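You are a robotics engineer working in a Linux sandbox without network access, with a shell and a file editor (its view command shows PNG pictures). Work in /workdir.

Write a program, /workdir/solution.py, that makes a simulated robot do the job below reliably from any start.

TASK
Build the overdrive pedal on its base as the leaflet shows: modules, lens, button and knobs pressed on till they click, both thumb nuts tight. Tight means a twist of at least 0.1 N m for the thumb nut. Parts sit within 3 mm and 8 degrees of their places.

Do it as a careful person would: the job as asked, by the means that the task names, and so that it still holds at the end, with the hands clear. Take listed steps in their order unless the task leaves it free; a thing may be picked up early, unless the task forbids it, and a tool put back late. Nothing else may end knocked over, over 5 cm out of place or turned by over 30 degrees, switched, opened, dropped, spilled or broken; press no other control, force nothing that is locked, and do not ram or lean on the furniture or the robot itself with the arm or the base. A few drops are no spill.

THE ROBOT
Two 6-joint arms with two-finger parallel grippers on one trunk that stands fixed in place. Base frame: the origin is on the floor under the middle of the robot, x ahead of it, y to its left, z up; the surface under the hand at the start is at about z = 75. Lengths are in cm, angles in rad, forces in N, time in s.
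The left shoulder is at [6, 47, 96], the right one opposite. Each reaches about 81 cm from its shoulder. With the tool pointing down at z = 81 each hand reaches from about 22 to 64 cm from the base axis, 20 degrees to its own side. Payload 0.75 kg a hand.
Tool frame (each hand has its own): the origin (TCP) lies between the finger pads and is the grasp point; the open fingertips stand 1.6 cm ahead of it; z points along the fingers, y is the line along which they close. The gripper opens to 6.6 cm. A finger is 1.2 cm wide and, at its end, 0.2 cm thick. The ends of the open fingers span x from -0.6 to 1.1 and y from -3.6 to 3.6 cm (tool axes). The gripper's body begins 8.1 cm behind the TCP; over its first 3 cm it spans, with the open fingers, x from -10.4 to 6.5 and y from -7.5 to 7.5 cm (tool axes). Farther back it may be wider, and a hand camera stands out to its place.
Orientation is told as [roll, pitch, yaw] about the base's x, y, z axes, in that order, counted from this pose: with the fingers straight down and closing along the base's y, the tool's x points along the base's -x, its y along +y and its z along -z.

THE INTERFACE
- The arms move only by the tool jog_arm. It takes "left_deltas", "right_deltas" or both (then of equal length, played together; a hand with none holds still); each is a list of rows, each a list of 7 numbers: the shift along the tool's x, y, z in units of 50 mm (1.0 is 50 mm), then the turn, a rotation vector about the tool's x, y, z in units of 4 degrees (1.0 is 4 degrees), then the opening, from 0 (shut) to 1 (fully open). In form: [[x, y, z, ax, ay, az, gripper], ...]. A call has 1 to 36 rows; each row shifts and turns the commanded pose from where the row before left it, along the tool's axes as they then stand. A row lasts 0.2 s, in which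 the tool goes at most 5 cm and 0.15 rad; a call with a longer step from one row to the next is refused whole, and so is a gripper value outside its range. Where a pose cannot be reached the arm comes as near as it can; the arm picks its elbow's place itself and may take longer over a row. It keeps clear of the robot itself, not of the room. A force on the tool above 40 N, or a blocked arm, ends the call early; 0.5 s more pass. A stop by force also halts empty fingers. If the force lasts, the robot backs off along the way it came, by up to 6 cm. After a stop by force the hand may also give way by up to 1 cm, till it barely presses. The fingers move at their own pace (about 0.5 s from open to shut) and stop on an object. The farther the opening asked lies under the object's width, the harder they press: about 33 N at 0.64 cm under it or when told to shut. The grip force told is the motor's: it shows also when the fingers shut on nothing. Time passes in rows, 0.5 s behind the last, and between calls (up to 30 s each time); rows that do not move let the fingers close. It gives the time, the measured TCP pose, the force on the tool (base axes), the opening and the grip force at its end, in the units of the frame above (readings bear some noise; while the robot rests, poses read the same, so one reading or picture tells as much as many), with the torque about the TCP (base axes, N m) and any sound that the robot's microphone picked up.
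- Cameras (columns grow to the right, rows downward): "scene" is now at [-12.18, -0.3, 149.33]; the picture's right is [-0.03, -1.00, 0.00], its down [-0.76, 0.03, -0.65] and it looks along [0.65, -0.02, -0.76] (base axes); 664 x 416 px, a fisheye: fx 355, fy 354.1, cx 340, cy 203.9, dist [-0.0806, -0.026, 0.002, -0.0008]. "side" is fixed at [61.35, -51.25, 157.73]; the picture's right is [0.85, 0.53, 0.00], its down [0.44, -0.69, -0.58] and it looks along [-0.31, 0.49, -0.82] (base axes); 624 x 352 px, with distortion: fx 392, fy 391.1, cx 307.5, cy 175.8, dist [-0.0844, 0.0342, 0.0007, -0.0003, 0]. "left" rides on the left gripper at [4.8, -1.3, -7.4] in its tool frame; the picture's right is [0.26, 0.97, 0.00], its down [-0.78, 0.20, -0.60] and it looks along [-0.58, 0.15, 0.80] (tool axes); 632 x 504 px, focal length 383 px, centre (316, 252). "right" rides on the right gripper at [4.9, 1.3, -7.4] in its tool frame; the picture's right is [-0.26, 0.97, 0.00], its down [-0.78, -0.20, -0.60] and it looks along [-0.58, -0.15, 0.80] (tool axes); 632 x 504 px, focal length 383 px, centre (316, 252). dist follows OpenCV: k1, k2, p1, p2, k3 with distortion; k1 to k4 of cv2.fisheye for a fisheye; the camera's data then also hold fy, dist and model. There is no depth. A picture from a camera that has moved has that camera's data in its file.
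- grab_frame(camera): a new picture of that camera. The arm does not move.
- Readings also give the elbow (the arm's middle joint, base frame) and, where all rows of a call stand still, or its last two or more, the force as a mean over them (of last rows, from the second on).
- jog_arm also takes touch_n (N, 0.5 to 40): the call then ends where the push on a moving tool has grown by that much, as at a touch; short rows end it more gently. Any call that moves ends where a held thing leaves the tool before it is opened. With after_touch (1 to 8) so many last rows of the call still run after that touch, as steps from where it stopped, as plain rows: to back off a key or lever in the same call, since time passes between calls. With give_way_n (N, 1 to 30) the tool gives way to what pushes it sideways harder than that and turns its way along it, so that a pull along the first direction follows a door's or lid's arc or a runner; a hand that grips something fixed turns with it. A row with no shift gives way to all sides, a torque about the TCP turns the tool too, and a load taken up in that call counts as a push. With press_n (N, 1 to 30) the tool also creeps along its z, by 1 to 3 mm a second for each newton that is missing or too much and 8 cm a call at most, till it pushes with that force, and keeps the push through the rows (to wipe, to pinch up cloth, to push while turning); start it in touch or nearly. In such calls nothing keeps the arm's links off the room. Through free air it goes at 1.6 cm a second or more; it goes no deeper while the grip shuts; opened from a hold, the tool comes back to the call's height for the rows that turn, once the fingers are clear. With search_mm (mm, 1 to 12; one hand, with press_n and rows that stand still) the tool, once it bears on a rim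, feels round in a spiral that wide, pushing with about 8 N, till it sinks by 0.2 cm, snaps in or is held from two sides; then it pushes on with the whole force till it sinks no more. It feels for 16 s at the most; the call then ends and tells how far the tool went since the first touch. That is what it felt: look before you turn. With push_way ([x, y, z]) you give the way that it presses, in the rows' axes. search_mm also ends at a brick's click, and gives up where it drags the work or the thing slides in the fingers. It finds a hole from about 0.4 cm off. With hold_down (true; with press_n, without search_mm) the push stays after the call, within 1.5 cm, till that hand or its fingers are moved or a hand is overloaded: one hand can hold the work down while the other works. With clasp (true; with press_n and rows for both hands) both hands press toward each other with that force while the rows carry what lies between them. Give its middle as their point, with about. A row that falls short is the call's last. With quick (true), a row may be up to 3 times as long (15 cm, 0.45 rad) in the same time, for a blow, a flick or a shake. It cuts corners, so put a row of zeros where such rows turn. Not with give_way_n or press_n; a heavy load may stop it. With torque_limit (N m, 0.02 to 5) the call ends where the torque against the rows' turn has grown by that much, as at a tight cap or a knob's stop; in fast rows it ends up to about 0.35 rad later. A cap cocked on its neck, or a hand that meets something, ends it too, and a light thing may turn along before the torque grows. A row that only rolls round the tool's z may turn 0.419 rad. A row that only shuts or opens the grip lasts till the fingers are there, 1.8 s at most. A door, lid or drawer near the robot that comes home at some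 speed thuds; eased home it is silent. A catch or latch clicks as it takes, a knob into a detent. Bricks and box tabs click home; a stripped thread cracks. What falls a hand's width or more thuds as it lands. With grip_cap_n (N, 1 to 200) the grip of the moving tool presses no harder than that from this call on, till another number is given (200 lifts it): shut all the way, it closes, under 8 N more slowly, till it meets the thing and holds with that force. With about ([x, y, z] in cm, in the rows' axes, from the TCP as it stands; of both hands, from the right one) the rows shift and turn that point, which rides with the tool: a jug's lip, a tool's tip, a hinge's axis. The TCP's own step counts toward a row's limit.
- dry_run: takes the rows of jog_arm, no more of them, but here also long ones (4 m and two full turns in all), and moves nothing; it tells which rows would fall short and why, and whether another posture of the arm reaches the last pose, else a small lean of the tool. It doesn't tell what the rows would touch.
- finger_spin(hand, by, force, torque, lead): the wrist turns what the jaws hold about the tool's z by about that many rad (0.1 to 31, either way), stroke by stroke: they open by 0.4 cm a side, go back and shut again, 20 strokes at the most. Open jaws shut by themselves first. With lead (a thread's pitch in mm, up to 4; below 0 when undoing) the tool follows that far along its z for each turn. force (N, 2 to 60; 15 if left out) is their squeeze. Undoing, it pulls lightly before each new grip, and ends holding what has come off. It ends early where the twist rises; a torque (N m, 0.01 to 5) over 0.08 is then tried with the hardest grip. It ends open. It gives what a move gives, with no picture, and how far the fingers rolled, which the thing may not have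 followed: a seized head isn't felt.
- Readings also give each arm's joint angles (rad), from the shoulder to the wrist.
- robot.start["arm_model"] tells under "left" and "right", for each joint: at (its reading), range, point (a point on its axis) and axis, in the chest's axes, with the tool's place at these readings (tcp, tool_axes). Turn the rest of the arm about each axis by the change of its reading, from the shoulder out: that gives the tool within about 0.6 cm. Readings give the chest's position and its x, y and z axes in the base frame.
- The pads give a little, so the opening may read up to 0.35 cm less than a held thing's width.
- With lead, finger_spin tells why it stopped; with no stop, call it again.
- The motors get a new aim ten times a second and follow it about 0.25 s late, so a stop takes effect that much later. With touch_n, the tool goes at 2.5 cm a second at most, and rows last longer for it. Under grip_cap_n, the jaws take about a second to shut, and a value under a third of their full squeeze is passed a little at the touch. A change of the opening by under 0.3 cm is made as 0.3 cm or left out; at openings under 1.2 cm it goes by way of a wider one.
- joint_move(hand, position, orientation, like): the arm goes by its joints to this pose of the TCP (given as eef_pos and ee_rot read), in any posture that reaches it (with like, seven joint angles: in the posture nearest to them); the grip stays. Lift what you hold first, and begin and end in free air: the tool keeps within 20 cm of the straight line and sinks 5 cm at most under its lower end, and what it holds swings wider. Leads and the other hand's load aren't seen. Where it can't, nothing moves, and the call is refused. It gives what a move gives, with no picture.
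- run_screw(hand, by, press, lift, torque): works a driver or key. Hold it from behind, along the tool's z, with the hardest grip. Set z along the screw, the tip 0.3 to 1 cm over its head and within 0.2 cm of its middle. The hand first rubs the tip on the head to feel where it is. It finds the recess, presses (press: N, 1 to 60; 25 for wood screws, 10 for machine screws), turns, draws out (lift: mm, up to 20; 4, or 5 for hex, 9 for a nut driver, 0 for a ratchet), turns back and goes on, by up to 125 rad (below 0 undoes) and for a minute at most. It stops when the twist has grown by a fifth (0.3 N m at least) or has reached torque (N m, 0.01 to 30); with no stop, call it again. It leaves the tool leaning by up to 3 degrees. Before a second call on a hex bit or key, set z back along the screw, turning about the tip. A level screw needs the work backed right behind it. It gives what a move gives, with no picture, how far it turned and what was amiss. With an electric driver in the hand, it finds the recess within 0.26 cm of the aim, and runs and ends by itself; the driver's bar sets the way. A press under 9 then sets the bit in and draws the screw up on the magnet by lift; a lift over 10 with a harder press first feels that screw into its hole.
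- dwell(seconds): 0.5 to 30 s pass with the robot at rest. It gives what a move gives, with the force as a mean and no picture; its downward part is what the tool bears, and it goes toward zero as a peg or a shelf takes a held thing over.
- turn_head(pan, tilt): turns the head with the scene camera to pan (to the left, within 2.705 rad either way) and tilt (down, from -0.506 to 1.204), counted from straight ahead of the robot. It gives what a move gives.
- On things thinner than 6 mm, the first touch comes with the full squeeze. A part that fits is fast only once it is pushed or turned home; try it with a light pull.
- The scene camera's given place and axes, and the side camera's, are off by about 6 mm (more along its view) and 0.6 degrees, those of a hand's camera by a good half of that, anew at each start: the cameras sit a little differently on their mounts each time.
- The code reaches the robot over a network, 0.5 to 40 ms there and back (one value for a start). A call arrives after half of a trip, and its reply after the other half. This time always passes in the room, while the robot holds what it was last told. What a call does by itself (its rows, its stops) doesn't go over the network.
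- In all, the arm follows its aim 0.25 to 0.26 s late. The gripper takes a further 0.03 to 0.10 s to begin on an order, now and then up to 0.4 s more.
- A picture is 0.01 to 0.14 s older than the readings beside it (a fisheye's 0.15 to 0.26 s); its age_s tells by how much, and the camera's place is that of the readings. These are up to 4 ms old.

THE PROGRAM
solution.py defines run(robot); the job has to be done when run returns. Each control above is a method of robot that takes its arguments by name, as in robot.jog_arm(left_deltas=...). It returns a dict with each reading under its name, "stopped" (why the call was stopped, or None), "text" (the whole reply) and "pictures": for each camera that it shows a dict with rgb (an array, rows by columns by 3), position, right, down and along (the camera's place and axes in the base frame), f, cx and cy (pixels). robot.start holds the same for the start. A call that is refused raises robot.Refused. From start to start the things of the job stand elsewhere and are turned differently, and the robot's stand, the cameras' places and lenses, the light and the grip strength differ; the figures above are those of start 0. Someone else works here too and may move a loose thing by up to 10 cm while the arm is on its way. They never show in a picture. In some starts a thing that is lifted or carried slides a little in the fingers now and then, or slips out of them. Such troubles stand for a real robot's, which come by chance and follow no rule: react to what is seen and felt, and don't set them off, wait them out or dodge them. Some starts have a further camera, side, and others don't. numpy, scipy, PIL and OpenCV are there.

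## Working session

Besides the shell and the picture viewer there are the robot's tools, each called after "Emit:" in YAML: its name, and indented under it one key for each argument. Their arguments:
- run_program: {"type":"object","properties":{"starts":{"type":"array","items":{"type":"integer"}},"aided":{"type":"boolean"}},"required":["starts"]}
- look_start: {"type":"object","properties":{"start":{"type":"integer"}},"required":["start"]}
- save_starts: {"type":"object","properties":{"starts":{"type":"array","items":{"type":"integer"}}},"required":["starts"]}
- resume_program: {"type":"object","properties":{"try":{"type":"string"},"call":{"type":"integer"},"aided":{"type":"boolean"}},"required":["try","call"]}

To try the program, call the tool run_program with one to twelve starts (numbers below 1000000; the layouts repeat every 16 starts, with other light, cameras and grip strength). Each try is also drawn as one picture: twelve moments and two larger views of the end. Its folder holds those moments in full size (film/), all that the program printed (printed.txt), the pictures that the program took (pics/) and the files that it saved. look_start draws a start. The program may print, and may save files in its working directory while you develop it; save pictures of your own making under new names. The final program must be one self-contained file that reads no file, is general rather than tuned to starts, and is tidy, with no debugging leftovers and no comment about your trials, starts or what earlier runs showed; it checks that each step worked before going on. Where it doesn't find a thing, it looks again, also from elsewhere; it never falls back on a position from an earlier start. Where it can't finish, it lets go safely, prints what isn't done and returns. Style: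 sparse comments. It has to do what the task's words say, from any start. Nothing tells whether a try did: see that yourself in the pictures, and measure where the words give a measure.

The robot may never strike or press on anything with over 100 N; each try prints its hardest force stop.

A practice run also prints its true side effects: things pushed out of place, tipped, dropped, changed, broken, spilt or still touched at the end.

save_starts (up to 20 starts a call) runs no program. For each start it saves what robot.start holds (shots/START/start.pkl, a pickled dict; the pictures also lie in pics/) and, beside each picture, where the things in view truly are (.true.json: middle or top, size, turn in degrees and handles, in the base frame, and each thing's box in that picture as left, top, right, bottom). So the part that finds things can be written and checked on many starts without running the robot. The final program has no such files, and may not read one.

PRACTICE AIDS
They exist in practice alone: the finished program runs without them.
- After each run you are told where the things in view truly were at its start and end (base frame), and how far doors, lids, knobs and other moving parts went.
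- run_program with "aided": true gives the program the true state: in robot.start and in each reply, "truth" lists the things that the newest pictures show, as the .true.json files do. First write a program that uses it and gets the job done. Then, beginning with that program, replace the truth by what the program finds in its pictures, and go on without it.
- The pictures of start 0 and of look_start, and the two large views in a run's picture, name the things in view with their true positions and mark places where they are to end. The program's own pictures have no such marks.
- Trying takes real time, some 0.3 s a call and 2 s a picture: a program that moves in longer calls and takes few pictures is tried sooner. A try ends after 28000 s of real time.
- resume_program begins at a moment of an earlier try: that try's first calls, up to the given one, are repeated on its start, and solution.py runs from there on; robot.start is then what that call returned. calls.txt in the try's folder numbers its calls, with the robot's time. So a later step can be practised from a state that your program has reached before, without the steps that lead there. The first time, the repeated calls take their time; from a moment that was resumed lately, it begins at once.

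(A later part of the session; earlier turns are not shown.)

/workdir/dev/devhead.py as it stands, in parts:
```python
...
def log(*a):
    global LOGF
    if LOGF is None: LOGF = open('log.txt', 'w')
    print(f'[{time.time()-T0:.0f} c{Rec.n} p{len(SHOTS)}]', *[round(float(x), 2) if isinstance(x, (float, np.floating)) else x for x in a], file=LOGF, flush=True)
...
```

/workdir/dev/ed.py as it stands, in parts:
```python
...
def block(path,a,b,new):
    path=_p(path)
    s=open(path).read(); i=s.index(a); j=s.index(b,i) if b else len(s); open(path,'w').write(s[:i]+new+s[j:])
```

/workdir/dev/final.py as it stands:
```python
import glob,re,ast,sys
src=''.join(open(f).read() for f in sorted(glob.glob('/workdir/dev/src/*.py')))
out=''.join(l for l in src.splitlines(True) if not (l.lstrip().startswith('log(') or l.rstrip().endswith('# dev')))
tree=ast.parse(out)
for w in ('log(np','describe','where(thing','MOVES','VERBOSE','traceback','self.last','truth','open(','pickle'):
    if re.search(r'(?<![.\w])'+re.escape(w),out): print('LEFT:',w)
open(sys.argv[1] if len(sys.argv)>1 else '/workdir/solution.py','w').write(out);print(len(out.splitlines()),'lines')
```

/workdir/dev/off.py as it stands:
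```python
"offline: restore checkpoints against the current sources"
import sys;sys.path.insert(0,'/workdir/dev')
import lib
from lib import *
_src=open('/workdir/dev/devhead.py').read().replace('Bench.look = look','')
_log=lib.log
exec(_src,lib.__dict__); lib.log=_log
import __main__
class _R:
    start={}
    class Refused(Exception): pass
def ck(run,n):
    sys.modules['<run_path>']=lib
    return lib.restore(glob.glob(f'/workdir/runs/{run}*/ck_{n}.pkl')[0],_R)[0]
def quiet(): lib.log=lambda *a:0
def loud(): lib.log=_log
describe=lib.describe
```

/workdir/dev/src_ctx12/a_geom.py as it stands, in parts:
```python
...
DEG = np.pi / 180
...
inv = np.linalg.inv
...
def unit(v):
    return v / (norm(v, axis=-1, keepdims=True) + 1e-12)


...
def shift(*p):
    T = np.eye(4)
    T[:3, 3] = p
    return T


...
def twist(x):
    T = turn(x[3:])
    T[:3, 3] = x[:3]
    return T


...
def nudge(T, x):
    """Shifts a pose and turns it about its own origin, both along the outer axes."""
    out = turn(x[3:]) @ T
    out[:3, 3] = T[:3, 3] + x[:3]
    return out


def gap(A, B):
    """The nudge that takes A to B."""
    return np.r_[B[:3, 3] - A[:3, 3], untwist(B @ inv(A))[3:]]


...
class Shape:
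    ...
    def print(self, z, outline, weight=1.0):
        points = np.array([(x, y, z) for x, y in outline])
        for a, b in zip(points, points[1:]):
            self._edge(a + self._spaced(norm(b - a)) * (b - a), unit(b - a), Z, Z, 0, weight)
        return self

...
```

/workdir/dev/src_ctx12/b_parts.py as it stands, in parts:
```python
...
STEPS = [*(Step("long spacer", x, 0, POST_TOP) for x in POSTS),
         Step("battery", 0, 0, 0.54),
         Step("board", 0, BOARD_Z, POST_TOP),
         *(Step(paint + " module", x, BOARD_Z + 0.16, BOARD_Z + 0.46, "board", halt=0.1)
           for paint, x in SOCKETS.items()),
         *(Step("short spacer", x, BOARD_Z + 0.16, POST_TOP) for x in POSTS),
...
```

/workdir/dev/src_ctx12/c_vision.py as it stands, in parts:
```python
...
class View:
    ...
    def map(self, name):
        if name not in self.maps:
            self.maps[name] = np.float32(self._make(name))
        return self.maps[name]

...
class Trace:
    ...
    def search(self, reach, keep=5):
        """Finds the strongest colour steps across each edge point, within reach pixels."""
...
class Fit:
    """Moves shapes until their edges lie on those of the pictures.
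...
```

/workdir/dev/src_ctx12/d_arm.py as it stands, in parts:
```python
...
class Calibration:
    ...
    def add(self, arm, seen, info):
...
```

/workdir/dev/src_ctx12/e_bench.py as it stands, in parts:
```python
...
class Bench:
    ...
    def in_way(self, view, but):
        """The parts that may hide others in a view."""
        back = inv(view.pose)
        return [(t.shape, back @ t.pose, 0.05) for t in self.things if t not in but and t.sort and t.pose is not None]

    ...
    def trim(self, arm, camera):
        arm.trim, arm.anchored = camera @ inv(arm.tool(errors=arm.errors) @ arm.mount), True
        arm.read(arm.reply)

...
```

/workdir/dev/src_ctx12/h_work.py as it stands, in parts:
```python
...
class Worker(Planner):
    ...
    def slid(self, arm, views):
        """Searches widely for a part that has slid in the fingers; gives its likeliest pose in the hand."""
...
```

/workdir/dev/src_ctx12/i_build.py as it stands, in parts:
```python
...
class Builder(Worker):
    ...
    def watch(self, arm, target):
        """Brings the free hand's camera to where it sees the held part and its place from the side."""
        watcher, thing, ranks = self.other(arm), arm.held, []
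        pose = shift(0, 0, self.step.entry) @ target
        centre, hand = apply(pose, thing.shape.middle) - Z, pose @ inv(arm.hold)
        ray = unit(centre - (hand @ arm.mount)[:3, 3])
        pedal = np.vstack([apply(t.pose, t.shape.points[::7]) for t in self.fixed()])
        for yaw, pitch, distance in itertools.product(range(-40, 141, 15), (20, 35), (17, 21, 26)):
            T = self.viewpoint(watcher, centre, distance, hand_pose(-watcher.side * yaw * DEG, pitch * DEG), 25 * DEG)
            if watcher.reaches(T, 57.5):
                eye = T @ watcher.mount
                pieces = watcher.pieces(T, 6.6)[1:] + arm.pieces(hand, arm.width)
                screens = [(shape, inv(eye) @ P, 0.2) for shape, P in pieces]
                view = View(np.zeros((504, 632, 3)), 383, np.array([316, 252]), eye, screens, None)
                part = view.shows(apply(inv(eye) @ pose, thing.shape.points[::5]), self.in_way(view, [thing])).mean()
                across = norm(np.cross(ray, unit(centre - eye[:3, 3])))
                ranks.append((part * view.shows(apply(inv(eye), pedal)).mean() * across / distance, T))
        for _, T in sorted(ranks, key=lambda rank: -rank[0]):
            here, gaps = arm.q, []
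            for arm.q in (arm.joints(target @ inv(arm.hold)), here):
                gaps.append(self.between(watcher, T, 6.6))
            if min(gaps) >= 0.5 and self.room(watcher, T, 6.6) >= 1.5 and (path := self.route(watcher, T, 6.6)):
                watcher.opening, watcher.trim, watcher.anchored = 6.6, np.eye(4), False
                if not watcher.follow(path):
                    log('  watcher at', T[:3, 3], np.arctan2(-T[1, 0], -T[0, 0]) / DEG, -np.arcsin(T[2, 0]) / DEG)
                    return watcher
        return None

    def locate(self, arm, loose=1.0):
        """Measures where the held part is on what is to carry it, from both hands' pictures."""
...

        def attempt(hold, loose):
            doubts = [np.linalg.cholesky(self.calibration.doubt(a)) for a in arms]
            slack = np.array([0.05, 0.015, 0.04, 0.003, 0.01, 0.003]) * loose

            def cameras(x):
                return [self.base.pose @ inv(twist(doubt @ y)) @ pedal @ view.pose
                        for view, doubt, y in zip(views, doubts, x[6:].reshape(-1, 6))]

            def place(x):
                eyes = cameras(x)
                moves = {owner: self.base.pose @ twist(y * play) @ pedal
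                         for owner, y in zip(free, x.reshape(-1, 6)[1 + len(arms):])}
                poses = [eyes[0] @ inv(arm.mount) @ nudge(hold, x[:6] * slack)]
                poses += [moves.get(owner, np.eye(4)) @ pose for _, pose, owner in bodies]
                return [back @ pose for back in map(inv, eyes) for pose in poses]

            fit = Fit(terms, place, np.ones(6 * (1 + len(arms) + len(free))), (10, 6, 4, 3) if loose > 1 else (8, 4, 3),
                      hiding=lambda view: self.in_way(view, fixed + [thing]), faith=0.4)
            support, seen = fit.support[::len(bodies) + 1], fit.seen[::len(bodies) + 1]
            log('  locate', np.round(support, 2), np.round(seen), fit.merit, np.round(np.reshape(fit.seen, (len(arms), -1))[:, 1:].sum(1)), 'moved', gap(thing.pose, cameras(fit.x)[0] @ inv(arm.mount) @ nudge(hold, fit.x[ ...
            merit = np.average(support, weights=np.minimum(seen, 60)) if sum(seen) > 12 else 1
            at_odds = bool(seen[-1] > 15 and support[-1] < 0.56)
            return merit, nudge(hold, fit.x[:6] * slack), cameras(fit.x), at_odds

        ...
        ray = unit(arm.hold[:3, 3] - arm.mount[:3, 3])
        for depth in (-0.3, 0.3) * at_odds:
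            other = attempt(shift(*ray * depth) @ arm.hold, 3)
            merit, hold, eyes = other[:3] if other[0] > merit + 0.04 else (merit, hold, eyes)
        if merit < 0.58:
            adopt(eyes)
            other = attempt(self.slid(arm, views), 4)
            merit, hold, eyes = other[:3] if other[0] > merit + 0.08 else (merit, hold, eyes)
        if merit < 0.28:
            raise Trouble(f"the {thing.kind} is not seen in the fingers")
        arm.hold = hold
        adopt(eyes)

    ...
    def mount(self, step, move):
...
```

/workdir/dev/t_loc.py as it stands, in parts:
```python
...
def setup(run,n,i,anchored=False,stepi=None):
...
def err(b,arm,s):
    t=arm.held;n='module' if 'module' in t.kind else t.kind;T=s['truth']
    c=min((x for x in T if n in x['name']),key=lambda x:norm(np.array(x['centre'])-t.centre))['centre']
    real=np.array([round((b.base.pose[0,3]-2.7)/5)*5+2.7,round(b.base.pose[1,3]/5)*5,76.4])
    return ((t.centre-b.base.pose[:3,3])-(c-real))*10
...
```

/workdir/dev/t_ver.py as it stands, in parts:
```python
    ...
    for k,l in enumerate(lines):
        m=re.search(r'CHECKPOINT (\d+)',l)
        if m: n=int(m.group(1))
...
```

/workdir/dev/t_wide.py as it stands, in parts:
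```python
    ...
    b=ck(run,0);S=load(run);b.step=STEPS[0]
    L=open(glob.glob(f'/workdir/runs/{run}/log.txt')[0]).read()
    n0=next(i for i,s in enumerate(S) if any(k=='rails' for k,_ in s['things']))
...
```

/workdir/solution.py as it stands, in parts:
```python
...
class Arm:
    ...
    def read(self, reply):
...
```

```bash
cd /workdir/dev; cat > /tmp/e.py <<'E'
from ed import *
block('i_build.py','''        def attempt(hold, loose):
            doubts''','''        if merit < 0.28:''','''        def attempt(hold, loose, wide=1):
            doubts = [np.linalg.cholesky(self.calibration.doubt(a)) * wide for a in arms]
            slack = np.array([0.05, 0.015, 0.04, 0.003, 0.01, 0.003]) * loose

            def cameras(x):
                return [self.base.pose @ inv(twist(doubt @ y)) @ pedal @ view.pose
                        for view, doubt, y in zip(views, doubts, x[6:].reshape(-1, 6))]

            def place(x):
                eyes = cameras(x)
                moves = {owner: self.base.pose @ twist(y * play) @ pedal
                         for owner, y in zip(free, x.reshape(-1, 6)[1 + len(arms):])}
                poses = [eyes[0] @ inv(arm.mount) @ nudge(hold, x[:6] * slack)]
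                poses += [moves.get(owner, np.eye(4)) @ pose for _, pose, owner in bodies]
                return [back @ pose for back in map(inv, eyes) for pose in poses]

            reach = (18, 14, 10, 6, 4, 3) if wide > 1 else (10, 6, 4, 3) if loose > 1 else (8, 4, 3)
            fit = Fit(terms, place, np.ones(6 * (1 + len(arms) + len(free))), reach,
                      hiding=lambda view: self.in_way(view, fixed + [thing]), faith=0.4)
            support, seen = np.reshape([fit.support, fit.seen], (2, len(arms), -1))
            lock = (((support * seen)[:, 1:].sum(1) + 7) / (seen[:, 1:].sum(1) + 10)).min()
            log('  locate', np.round(support[:, 0], 2), np.round(seen[:, 0]), fit.merit, np.round(seen[:, 1:].sum(1)), 'lock', lock, wide, 'moved', gap(thing.pose, cameras(fit.x)[0] @ inv(arm.mount) @ nudge(hold, fit.x[:6] * slack))[:3] * 10, 'hold', fit.x[:6] * slack * np.repeat((10, 1 / DEG), 3))
            merit = np.average(support[:, 0], weights=np.minimum(seen[:, 0], 60)) if seen[:, 0].sum() > 12 else 1
            at_odds = bool(seen[-1, 0] > 15 and support[-1, 0] < 0.56)
            return merit, nudge(hold, fit.x[:6] * slack), cameras(fit.x), at_odds, lock

        def adopt(eyes):
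            for a, view, eye in zip(arms, views, eyes):
                view.pose = eye
                self.trim(a, eye)

        merit, hold, eyes, at_odds, lock = attempt(arm.hold, loose)
        if lock < 0.5 and (other := attempt(arm.hold, 3, 4))[4] > lock + 0.12:
            adopt(other[2])
            merit, hold, eyes, at_odds, _ = attempt(other[1], loose)
        ray = unit(arm.hold[:3, 3] - arm.mount[:3, 3])
        for depth in (-0.3, 0.3) * at_odds:
            other = attempt(shift(*ray * depth) @ arm.hold, 3)
            merit, hold, eyes = other[:3] if other[0] > merit + 0.04 else (merit, hold, eyes)
        if merit < 0.58:
            adopt(eyes)
            other = attempt(self.slid(arm, views), 4)
            merit, hold, eyes = other[:3] if other[0] > merit + 0.08 else (merit, hold, eyes)
''')
E
PYTHONPATH=.:$PYTHONPATH python /tmp/e.py; cat > /tmp/t1.py <<'E'
from t_loc import *
for run,n,i in (('048_start131',10,206),('048_start131',10,208),('048_start131',10,210),('048_start131',10,216),('048_start131',10,226)):
    b,arm,s=setup(run,n,i,i!=206)
    b.locate(arm,1+2*(i==206));print('==',run,i,err(b,arm,s))
E
PYTHONPATH=.:$PYTHONPATH python /tmp/t1.py
```

```text
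  locate [0.68 0.43] [55. 32.] 0.7 [187. 385.] lock 0.68 1 moved [2.99 0.32 2.43] hold [-0.29 -0.13  0.73  0.07  0.3  -0.04]
  locate [0.58 0.55] [55. 32.] 0.7 [187. 385.] lock 0.68 1 moved [ 1.8  -1.34  3.64] hold [-0.45 -0.29  1.35  0.04  0.92 -0.02]
  locate [0.67 0.44] [55. 33.] 0.69 [187. 385.] lock 0.68 1 moved [3.25 0.55 2.24] hold [ 0.81  0.15 -1.51  0.06 -0.16 -0.03]
== 048_start131 206 [ 1.19  0.74 -1.61]
  locate [0.65 0.42] [55. 28.] 0.52 [183. 380.] lock 0.19 1 moved [ 0.39 -0.54 -0.01] hold [-0.02  0.   -0.02  0.01  0.1  -0.  ]
  locate [0.6  0.51] [56. 28.] 0.69 [187. 378.] lock 0.68 4 moved [-2.58 -1.62 -1.27] hold [ 0.78  0.07 -1.39  0.06  0.62 -0.04]
  locate [0.59 0.54] [56. 28.] 0.69 [185. 378.] lock 0.68 1 moved [-0.78 -1.26  0.86] hold [ 0.07  0.   -0.1   0.01  0.04 -0.  ]
  locate [0.59 0.6 ] [55. 28.] 0.69 [185. 378.] lock 0.68 1 moved [-1.13 -1.54  1.06] hold [-0.22 -0.16  0.75  0.03  0.77 -0.02]
  locate [0.65 0.37] [54. 31.] 0.69 [189. 378.] lock 0.68 1 moved [ 0.61  0.77 -0.56] hold [ 0.77  0.24 -1.71  0.05 -0.21 -0.03]
  REGAUGE nut 0.73 [ 0.   0.  -0.6  0.  -0.  -0. ] None
  locate [0.59 0.56] [56. 28.] 0.69 [185. 378.] lock 0.68 1 moved [-0.85 -1.33  0.9 ] hold [ 0.91  0.09 -0.99  0.09  0.67 -0.06]
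== 048_start131 208 [ 0.04 -0.96 -0.69]
  locate [0.68 0.53] [55. 29.] 0.53 [168. 363.] lock 0.2 1 moved [-0.76  0.66  0.58] hold [-0.01  0.02 -0.03  0.01 -0.1  -0.  ]
  locate [0.67 0.61] [56. 29.] 0.69 [172. 363.] lock 0.68 4 moved [-2.95 -1.31 -1.11] hold [ 0.79  0.14 -1.45  0.03  0.41 -0.02]
  locate [0.66 0.63] [56. 28.] 0.69 [172. 363.] lock 0.68 1 moved [-0.87 -1.25  0.85] hold [ 0.04  0.   -0.08  0.    0.05 -0.  ]
== 048_start131 210 [-0.69 -0.39  0.32]
  locate [0.69 0.63] [55. 29.] 0.53 [173. 363.] lock 0.24 1 moved [ 0.23 -0.1   0.09] hold [-0.04 -0.02  0.08  0.01 -0.08 -0.  ]
  locate [0.66 0.64] [56. 28.] 0.68 [179. 363.] lock 0.65 4 moved [-1.51 -2.94 -1.96] hold [ 0.92  0.11 -1.62  0.04  0.64 -0.02]
  locate [0.65 0.65] [56. 28.] 0.67 [179. 363.] lock 0.65 1 moved [-0.95 -1.43  0.93] hold [ 0.05  0.   -0.09  0.    0.08 -0.  ]
== 048_start131 216 [-0.57 -1.04  0.24]
  locate [0.6  0.65] [54. 28.] 0.54 [181. 372.] lock 0.28 1 moved [-0.19 -0.62  0.48] hold [ 0.67 -0.04 -0.2  -0.   -0.12  0.  ]
  locate [0.64 0.68] [54. 28.] 0.57 [192. 373.] lock 0.38 4 moved [-1.61 -3.04 -0.77] hold [ 0.93 -0.02 -0.53  0.02 -0.7  -0.01]
== 048_start131 226 [1.34 3.97 2.69]
```

```bash
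cd /workdir/dev; cat > t_lock.py <<'E'
from t_loc import *
import re,lib,t_loc,functools,copy
t_loc.load=functools.lru_cache(1)(load)
for run in sys.argv[1:]:
    step=None;done=set();first=False;locks=[]
    for l in open(glob.glob(f'/workdir/runs/{run}/log.txt')[0]):
        if m:=re.search(r'CHECKPOINT (\d+)',l): step=int(m.group(1))
        if 'watcher at' in l: first=True
        m=re.search(r'p(\d+)\]\s+locate \[(\S+)\s+(\S+)\s*\] \[.*?\] (\S+)',l)
        if m and int(m.group(1)) not in done:
            p=int(m.group(1));done.add(p)
            was,first=first,False
            if float(m.group(4))>0.73: continue
            try:
                b,arm,s=setup(run,step,p-2,not was);out=[];lib.log=lambda *a:out.append(a)
                b.locate(arm,3 if was else 1)
                L=[(round(float(a[6]),2),a[7]) for a in out if 'locate' in a[0]];locks.append(L[0][0])
                if L[0][0]<0.5: print(run,step,STEPS[step].kind,p,L[:3],err(b,arm,s),flush=True)
            except Exception as e: print(run,step,p,repr(e))
    print(run,len(locks),np.percentile(locks,[0,10,50]) if locks else '',flush=True)
E
(timeout 550 python t_lock.py 048_start125 048_start126 048_start127 048_start128 048_start129 048_start130 046_start122 046_start120 > /tmp/w1.txt 2>&1 &) ; timeout 550 python t_lock.py 048_start132 048_start133 048_start134 048_start135 048_start136 046_start116 046_start113 > /tmp/w2.txt 2>&1; sleep 25; cat /tmp/w1.txt /tmp/w2.txt
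```

```text
048_start125 16 knob 363 [(0.47, 1), (0.73, 4), (0.73, 1)] [  0.44 -33.47  16.17]
048_start125 10 [0.47 0.57 0.72]
048_start126 8 short spacer 231 [(0.45, 1), (0.78, 4), (0.78, 1)] [-0.13 -0.57  0.17]
048_start126 6 [0.45 0.5  0.67]
048_start127 3 [0.67 0.67 0.69]
048_start128 20 [0.6  0.64 0.67]
048_start129 8 short spacer 225 [(0.44, 1), (0.71, 4), (0.5, 1)] [-0.07 -0.48 -0.55]
048_start129 2 [0.44 0.46 0.55]
048_start130 14 [0.59 0.62 0.69]
046_start122 5 yellow module 157 [(0.2, 1), (0.68, 4), (0.68, 1)] [ 0.86 -0.37  0.18]
046_start122 5 yellow module 159 [(0.36, 1), (0.7, 4), (0.7, 1)] [1.09 0.   0.43]
046_start122 5 yellow module 161 [(0.36, 1), (0.69, 4), (0.69, 1)] [ 0.93 -0.21 -0.41]
046_start122 8 short spacer 276 [(0.45, 1), (0.67, 4), (0.45, 1)] [-1.45 -0.29 -0.49]
046_start122 13 lens 347 [(0.45, 1), (0.71, 4), (0.7, 1)] [ 0.9  -0.44  0.13]
046_start122 77 [0.2  0.6  0.66]
046_start120 3 board 110 [(0.44, 1), (0.65, 4), (0.65, 1)] [-0.24  0.52  0.27]
046_start120 5 yellow module 167 [(0.31, 1), (0.75, 4), (0.75, 1)] [ 0.16 -0.72 -0.51]
046_start120 5 yellow module 169 [(0.46, 1), (0.73, 4), (0.74, 1)] [-0.1  -0.33  0.28]
046_start120 5 yellow module 171 [(0.48, 1), (0.73, 4), (0.72, 1)] [ 0.39 -0.69  0.24]
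046_start120 42 [0.31 0.62 0.67]
048_start132 5 yellow module 158 [(0.45, 1), (0.81, 4), (0.81, 1)] [ 0.66  0.36 -0.28]
048_start132 8 short spacer 225 [(0.44, 1), (0.76, 4), (0.51, 1)] [-0.93 -0.34 -0.56]
048_start132 4 [0.44 0.44 0.55]
048_start133 38 [0.67 0.68 0.69]
048_start134 1 [0.59 0.59 0.59]
048_start135 22 [0.58 0.68 0.7 ]
048_start136 74 [0.59 0.62 0.69]
046_start116 6 blue module 181 [(0.47, 1), (0.65, 4), (0.65, 1)] [-0.42  1.31  0.32]
046_start116 13 lens 288 [(0.31, 1), (0.79, 4), (0.79, 1)] [0.42 0.66 0.16]
046_start116 35 [0.31 0.57 0.67]
046_start113 4 red module 115 [(0.46, 1), (0.77, 4), (0.77, 1)] [ 0.16  0.88 -0.49]
046_start113 8 short spacer 202 [(0.45, 1), (0.74, 4), (0.49, 1)] [0.26 0.02 0.38]
046_start113 8 [0.45 0.46 0.69]
```

```bash
cd /workdir/dev; sed -i 's/if lock < 0.5 and (other/if lock < 0.55 and (other/' src/i_build.py; python final.py /tmp/final.py; awk 'length>120{print FILENAME": "FNR": "length}' /tmp/final.py; python -m pyflakes /tmp/final.py 2>&1 | head; sed -n 1,232p /tmp/final.py; grep -n "#" /tmp/final.py | sed -n 1,80p
```

```text
2313 lines
python3.13: No module named pyflakes
"""Builds the overdrive pedal. Lengths are in cm, angles in rad; poses are 4x4 matrices in the robot's base frame."""
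import itertools

import cv2
import numpy as np
from scipy.spatial import ConvexHull

DEG = np.pi / 180
X, Y, Z = np.eye(3)
inv = np.linalg.inv
norm = np.linalg.norm
PAINTS = ["metal", "black", "white", "cream", "chrome", "wood", "brass",
          "yellow", "orange", "red", "green", "blue", "navy"]


# ---------------------------------------------------------------- geometry

def unit(v):
    return v / (norm(v, axis=-1, keepdims=True) + 1e-12)


def wrap(angle, period=2 * np.pi):
    return (angle + period / 2) % period - period / 2


def shift(*p):
    T = np.eye(4)
    T[:3, 3] = p
    return T


def turn(v):
    T = np.eye(4)
    T[:3, :3] = cv2.Rodrigues(np.asarray(v, float))[0]
    return T


def twist(x):
    T = turn(x[3:])
    T[:3, 3] = x[:3]
    return T


def untwist(T):
    v = np.array([T[2, 1] - T[1, 2], T[0, 2] - T[2, 0], T[1, 0] - T[0, 1]]) / 2
    sin, cos = norm(v), (T[0, 0] + T[1, 1] + T[2, 2] - 1) / 2
    if sin < 1e-4 and cos < 0:
        return np.r_[T[:3, 3], cv2.Rodrigues(T[:3, :3].copy())[0].ravel()]
    return np.r_[T[:3, 3], v * (np.arctan2(sin, cos) / sin if sin > 1e-9 else 1)]


def nudge(T, x):
    """Shifts a pose and turns it about its own origin, both along the outer axes."""
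    out = turn(x[3:]) @ T
    out[:3, 3] = T[:3, 3] + x[:3]
    return out


def gap(A, B):
    """The nudge that takes A to B."""
    return np.r_[B[:3, 3] - A[:3, 3], untwist(B @ inv(A))[3:]]


def apply(T, points):
    return points @ T[:3, :3].T + T[:3, 3]


def axes_pose(position, axes):
    u, _, v = np.linalg.svd(np.array(axes, float).T)
    T = shift(*position)
    T[:3, :3] = u @ v
    return T


def lean(T):
    return np.arccos(np.clip(T[2, 2], -1, 1))


def heading(T):
    return np.arctan2(T[1, 0], T[0, 0])


def slope(function, x, step=1e-5):
    y = function(x)
    return y, np.stack([(function(x + step * e) - y) / step for e in np.eye(len(x))], -1)


class Shape:
    """A union of convex solids, with points along the edges that a camera can see."""

    def __init__(self, paint, step=0.12):
        self.step, self.paint = step, PAINTS.index(paint)
        self.corners, self.faces, self.paints, self.tubes, self.rows = [], [], [], [], []
        self.packed = None

    def painted(self, paint):
        self.paint = PAINTS.index(paint)
        return self

    def _solid(self, corners):
        hull = ConvexHull(corners)
        _, first = np.unique(hull.equations.round(4) + 0.0, axis=0, return_index=True)
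        self.corners.append(corners)
        self.faces.append(hull.equations[first])
        self.paints.append(self.paint)
        return hull

    def _edge(self, points, along, n1, n2, bevel, weight):
        row = np.zeros((len(points), 15))
        row[:, :3], row[:, 3:6], row[:, 6:9], row[:, 9:12] = points, along, n1, n2
        row[:, 12:] = bevel, weight, self.paint
        self.rows.append(row)

    def _spaced(self, length):
        n = int(length / self.step + 0.637)
        return (np.arange(n)[:, None] + 0.5) / max(n, 1)

    def block(self, corners, bevel=0.0, weight=1.0):
        corners = np.array(corners, float)
        hull = self._solid(corners)
        for i, near in enumerate(hull.neighbors):
            for j in near[near > i]:
                n1, n2 = hull.equations[i, :3], hull.equations[j, :3]
                if n1 @ n2 < 0.995:
                    a, b = corners[np.intersect1d(hull.simplices[i], hull.simplices[j])]
                    self._edge(a + self._spaced(norm(b - a)) * (b - a), unit(b - a), n1, n2, bevel, weight)
        return self

    def box(self, xs, ys, zs, bevel=0.0, weight=1.0):
        return self.block(list(itertools.product(xs, ys, zs)), bevel, weight)

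    def _circle(self, radius):
        a = np.arange(max(12, int(2 * np.pi * radius / min(self.step, 0.15) / 4 + 0.637) * 4))
        a = (a + 0.5) * 2 * np.pi / len(a)
        return np.c_[np.cos(a), np.sin(a), 0 * a], np.c_[-np.sin(a), np.cos(a), 0 * a]

    def lathe(self, x, y, profile, bevel=0.0, weight=1.0):
        """A convex solid of revolution; the profile lists (radius, z) from the bottom up."""
        a = np.arange(12) * np.pi / 6
        self._solid(np.array([[x + r * np.cos(b), y + r * np.sin(b), z] for r, z in profile for b in a]))
        normals = [(0, -1)] + [unit(np.array([z1 - z0, r0 - r1]))
                               for (r0, z0), (r1, z1) in zip(profile, profile[1:])] + [(0, 1)]
        for (r, z), below, above in zip(profile, normals, normals[1:]):
            out, along = self._circle(r)
            self._edge(out * r + (x, y, z), along, out * below[0] + Z * below[1], out * above[0] + Z * above[1],
                       bevel, weight)
        for (r0, z0), (r1, z1) in zip(profile, profile[1:]):
            self.tubes.append((x, y, r0, z0, r1, z1, weight, self.paint))
        return self

    def hole(self, x, y, z, radius, up=1):
        out, along = self._circle(radius)
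        self._edge(out * radius + (x, y, z), along, Z * up, Z * up, 0, 1)
        return self

    def print(self, z, outline, weight=1.0):
        points = np.array([(x, y, z) for x, y in outline])
            self._edge(a + self._spaced(norm(b - a)) * (b - a), unit(b - a), Z, Z, 0, weight)
        return self

    def pack(self):
        if self.packed is None:
            self.packed = np.vstack(self.rows)
            self.points = np.vstack([self.packed[:, :3]] + [
                [(x, y, z0)] + self._spaced(z1 - z0) * (0, 0, z1 - z0) + r * min(r0, r1)
                for x, y, r0, z0, r1, z1, _, _ in self.tubes for r in (X, Y, -X, -Y)])
            self.low = np.array([c.min(0) for c in self.corners])
            self.high = np.array([c.max(0) for c in self.corners])
            self.middle = (self.low.min(0) + self.high.max(0)) / 2
            self.radius = max(norm(c - self.middle, axis=1).max() for c in self.corners)
        return self

    def outline(self, eye):
        """Edge points as seen from eye, their directions, outward directions (zero for creases), weights and paints."""
        E = self.pack().packed
        P, along, n1, n2, bevel = E[:, :3], E[:, 3:6], E[:, 6:9], E[:, 9:12], E[:, 12:13]
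        ray = unit(eye - P)
        f1, f2 = (n1 * ray).sum(1), (n2 * ray).sum(1)
        rim = (f1 > 0.01) != (f2 > 0.01)
        middle = unit(n1 + n2)
        across = unit(np.cross(along, ray))
        across *= np.sign((across * middle).sum(1))[:, None]
        out = np.where(rim[:, None], across, middle)
        P = P + bevel * (out - (n1 + n2) / (1 + (n1 * n2).sum(1))[:, None])
        sharp = np.where((n1 * n2).sum(1) > 0.999, 1, np.where(bevel[:, 0] > 0.015, 0.15, 0.4))
        weight = E[:, 13] * (np.maximum(f1, f2) > 0.01) * np.where(rim, 1, sharp)
        parts = [(P, along, out * rim[:, None], weight, E[:, 14])]
        for x, y, r0, z0, r1, z1, w, paint in self.tubes:
            t = self._spaced(z1 - z0)
            away = eye - (x, y, z0)
            cos = (r0 + (r1 - r0) / (z1 - z0) * away[2]) / (np.hypot(*away[:2]) + 1e-9)
            for side in (-1, 1):
                a = np.arctan2(away[1], away[0]) + side * np.arccos(np.clip(cos, -1, 1))
                radial = np.array([np.cos(a), np.sin(a), 0])
                line = radial * (r1 - r0) + Z * (z1 - z0)
                parts.append((radial * r0 + (x, y, z0) + t * line, 0 * t + unit(line), 0 * t + radial,
                              0 * t[:, 0] + w * (abs(cos) < 0.97), 0 * t[:, 0] + paint))
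        return [np.concatenate(p) for p in zip(*parts)]

    def hides(self, eye, points, grow=0.0, spare=0.1):
        """Which points lie behind this shape, as seen from eye."""
        self.pack()
        hidden = np.zeros(len(points), bool)
        length = norm(points - eye, axis=1)
        ray = (points - eye) / length[:, None]
        for faces, low, high in zip(self.faces, self.low, self.high):
            centre = (low + high) / 2 - eye
            near = np.flatnonzero(centre @ centre - (ray @ centre) ** 2 < (norm(high - low) / 2 + grow) ** 2)
            if len(near):
                rate = ray[near] @ faces[:, :3].T + 1e-12
                t = (grow - faces[:, 3] - faces[:, :3] @ eye) / rate
                enter = np.where(rate < 0, t, 0).max(1)
                leave = np.where(rate > 0, t, np.inf).min(1)
                hidden[near] |= np.maximum(enter, 0) + 0.02 < np.minimum(leave, length[near] - spare)
        return hidden

    def distance(self, points, limit=2.0):
        """A lower bound of the least distance from the points to this shape; below zero inside."""
        self.pack()
        points = points[((points > self.low.min(0) - limit) & (points < self.high.max(0) + limit)).all(1)]
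        for faces, low, high in zip(self.faces, self.low, self.high):
            if not len(points):
                break
            outside = norm(np.maximum(np.maximum(low - points, points - high), 0), axis=1)
            near = outside < max(limit, 1e-6)
            if near.any():
                d = (points[near] @ faces[:, :3].T + faces[:, 3]).max(1)
                limit = min(limit, np.where(d > 0, np.maximum(d, outside[near]), d).min())
        return limit


16:# ---------------------------------------------------------------- geometry
233:# ---------------------------------------------------------------- the kit, as the leaflet shows it
234:# The pedal's frame: origin on the middle of the base plate's top, x toward the foot switch.
243:TIP, PAD = 1.62, 0.36        # the fingertip's end and the finger's middle line, in the tool's frame
335:TRUNK = Shape("black", 500).box((-40, 12), (-60, 60), (-40, -12.6))     # from between the shoulders
359:        self.rims = rims        # how far the fingertips stay above its underside, on the bench and on the pedal
405:        self.rest = max(0.25, (self.entry - 0.7) * self.clicks)     # the last of the way, left to weight or pressing
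421:# ---------------------------------------------------------------- fitting shapes to pictures
453:# hue, its leeway, and the saturation from which a colour counts
728:# ---------------------------------------------------------------- the arms
749:    FRICTION = np.array([4.4, 11.5, 6.5, 2, 2, 3]) * 1e-3     # how far a joint trails its aim
751:    STIFFNESS = np.array([44, 182, 220, 28, 80, 10]) * 100   # N cm per rad
752:    GRAIN = np.repeat((0.01, 0.01 * DEG), 3)                 # what the robot rounds its rows to
754:    WOBBLE = np.array([1, 1, 1.5, 1.5, 2, 3]) * 1e-3         # what the calibration cannot foresee
755:    # errors: joint offsets, bending under weight, play in the gears, the shoulder's and the flange's pose
912:            # so wide a miss means that the robot's aim is not where it was thought to be
1021:# ---------------------------------------------------------------- the bench: what stands where, and moving among it
1023:# views of the pedal for the calibration: the hand's yaw and pitch, its distance, and the aim along the pedal
1060:        self.trying, self.failed = None, []     # the hand pose being worked toward, and those that led to trouble
1206:    # -- calibration
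1370:# ---------------------------------------------------------------- finding the parts
1372:# spots to look at: ahead of the pedal, out to the arm's side, and the camera's heading
1623:# ---------------------------------------------------------------- choosing grips
1714:        # leave[n][s, k]: the least cost still to come when grip k leaves the part at stop s, with up to n more moves
1791:# ---------------------------------------------------------------- taking parts and setting them down
1917:# ---------------------------------------------------------------- putting parts in their places
1919:# where to try next, in cm from the measured place, when a part does not go in
```

```bash
cd /workdir; python dev/final.py; cp solution.py dev/final_049.py; python -c "
import ast,sys
src=open('solution.py').read();t=ast.parse(src)
names={n.id for n in ast.walk(t) if isinstance(n,ast.Name)}
print([w for w in ('log','where','describe','MOVES','traceback','pickle') if w in names])"
```

```text
2313 lines
[]
```

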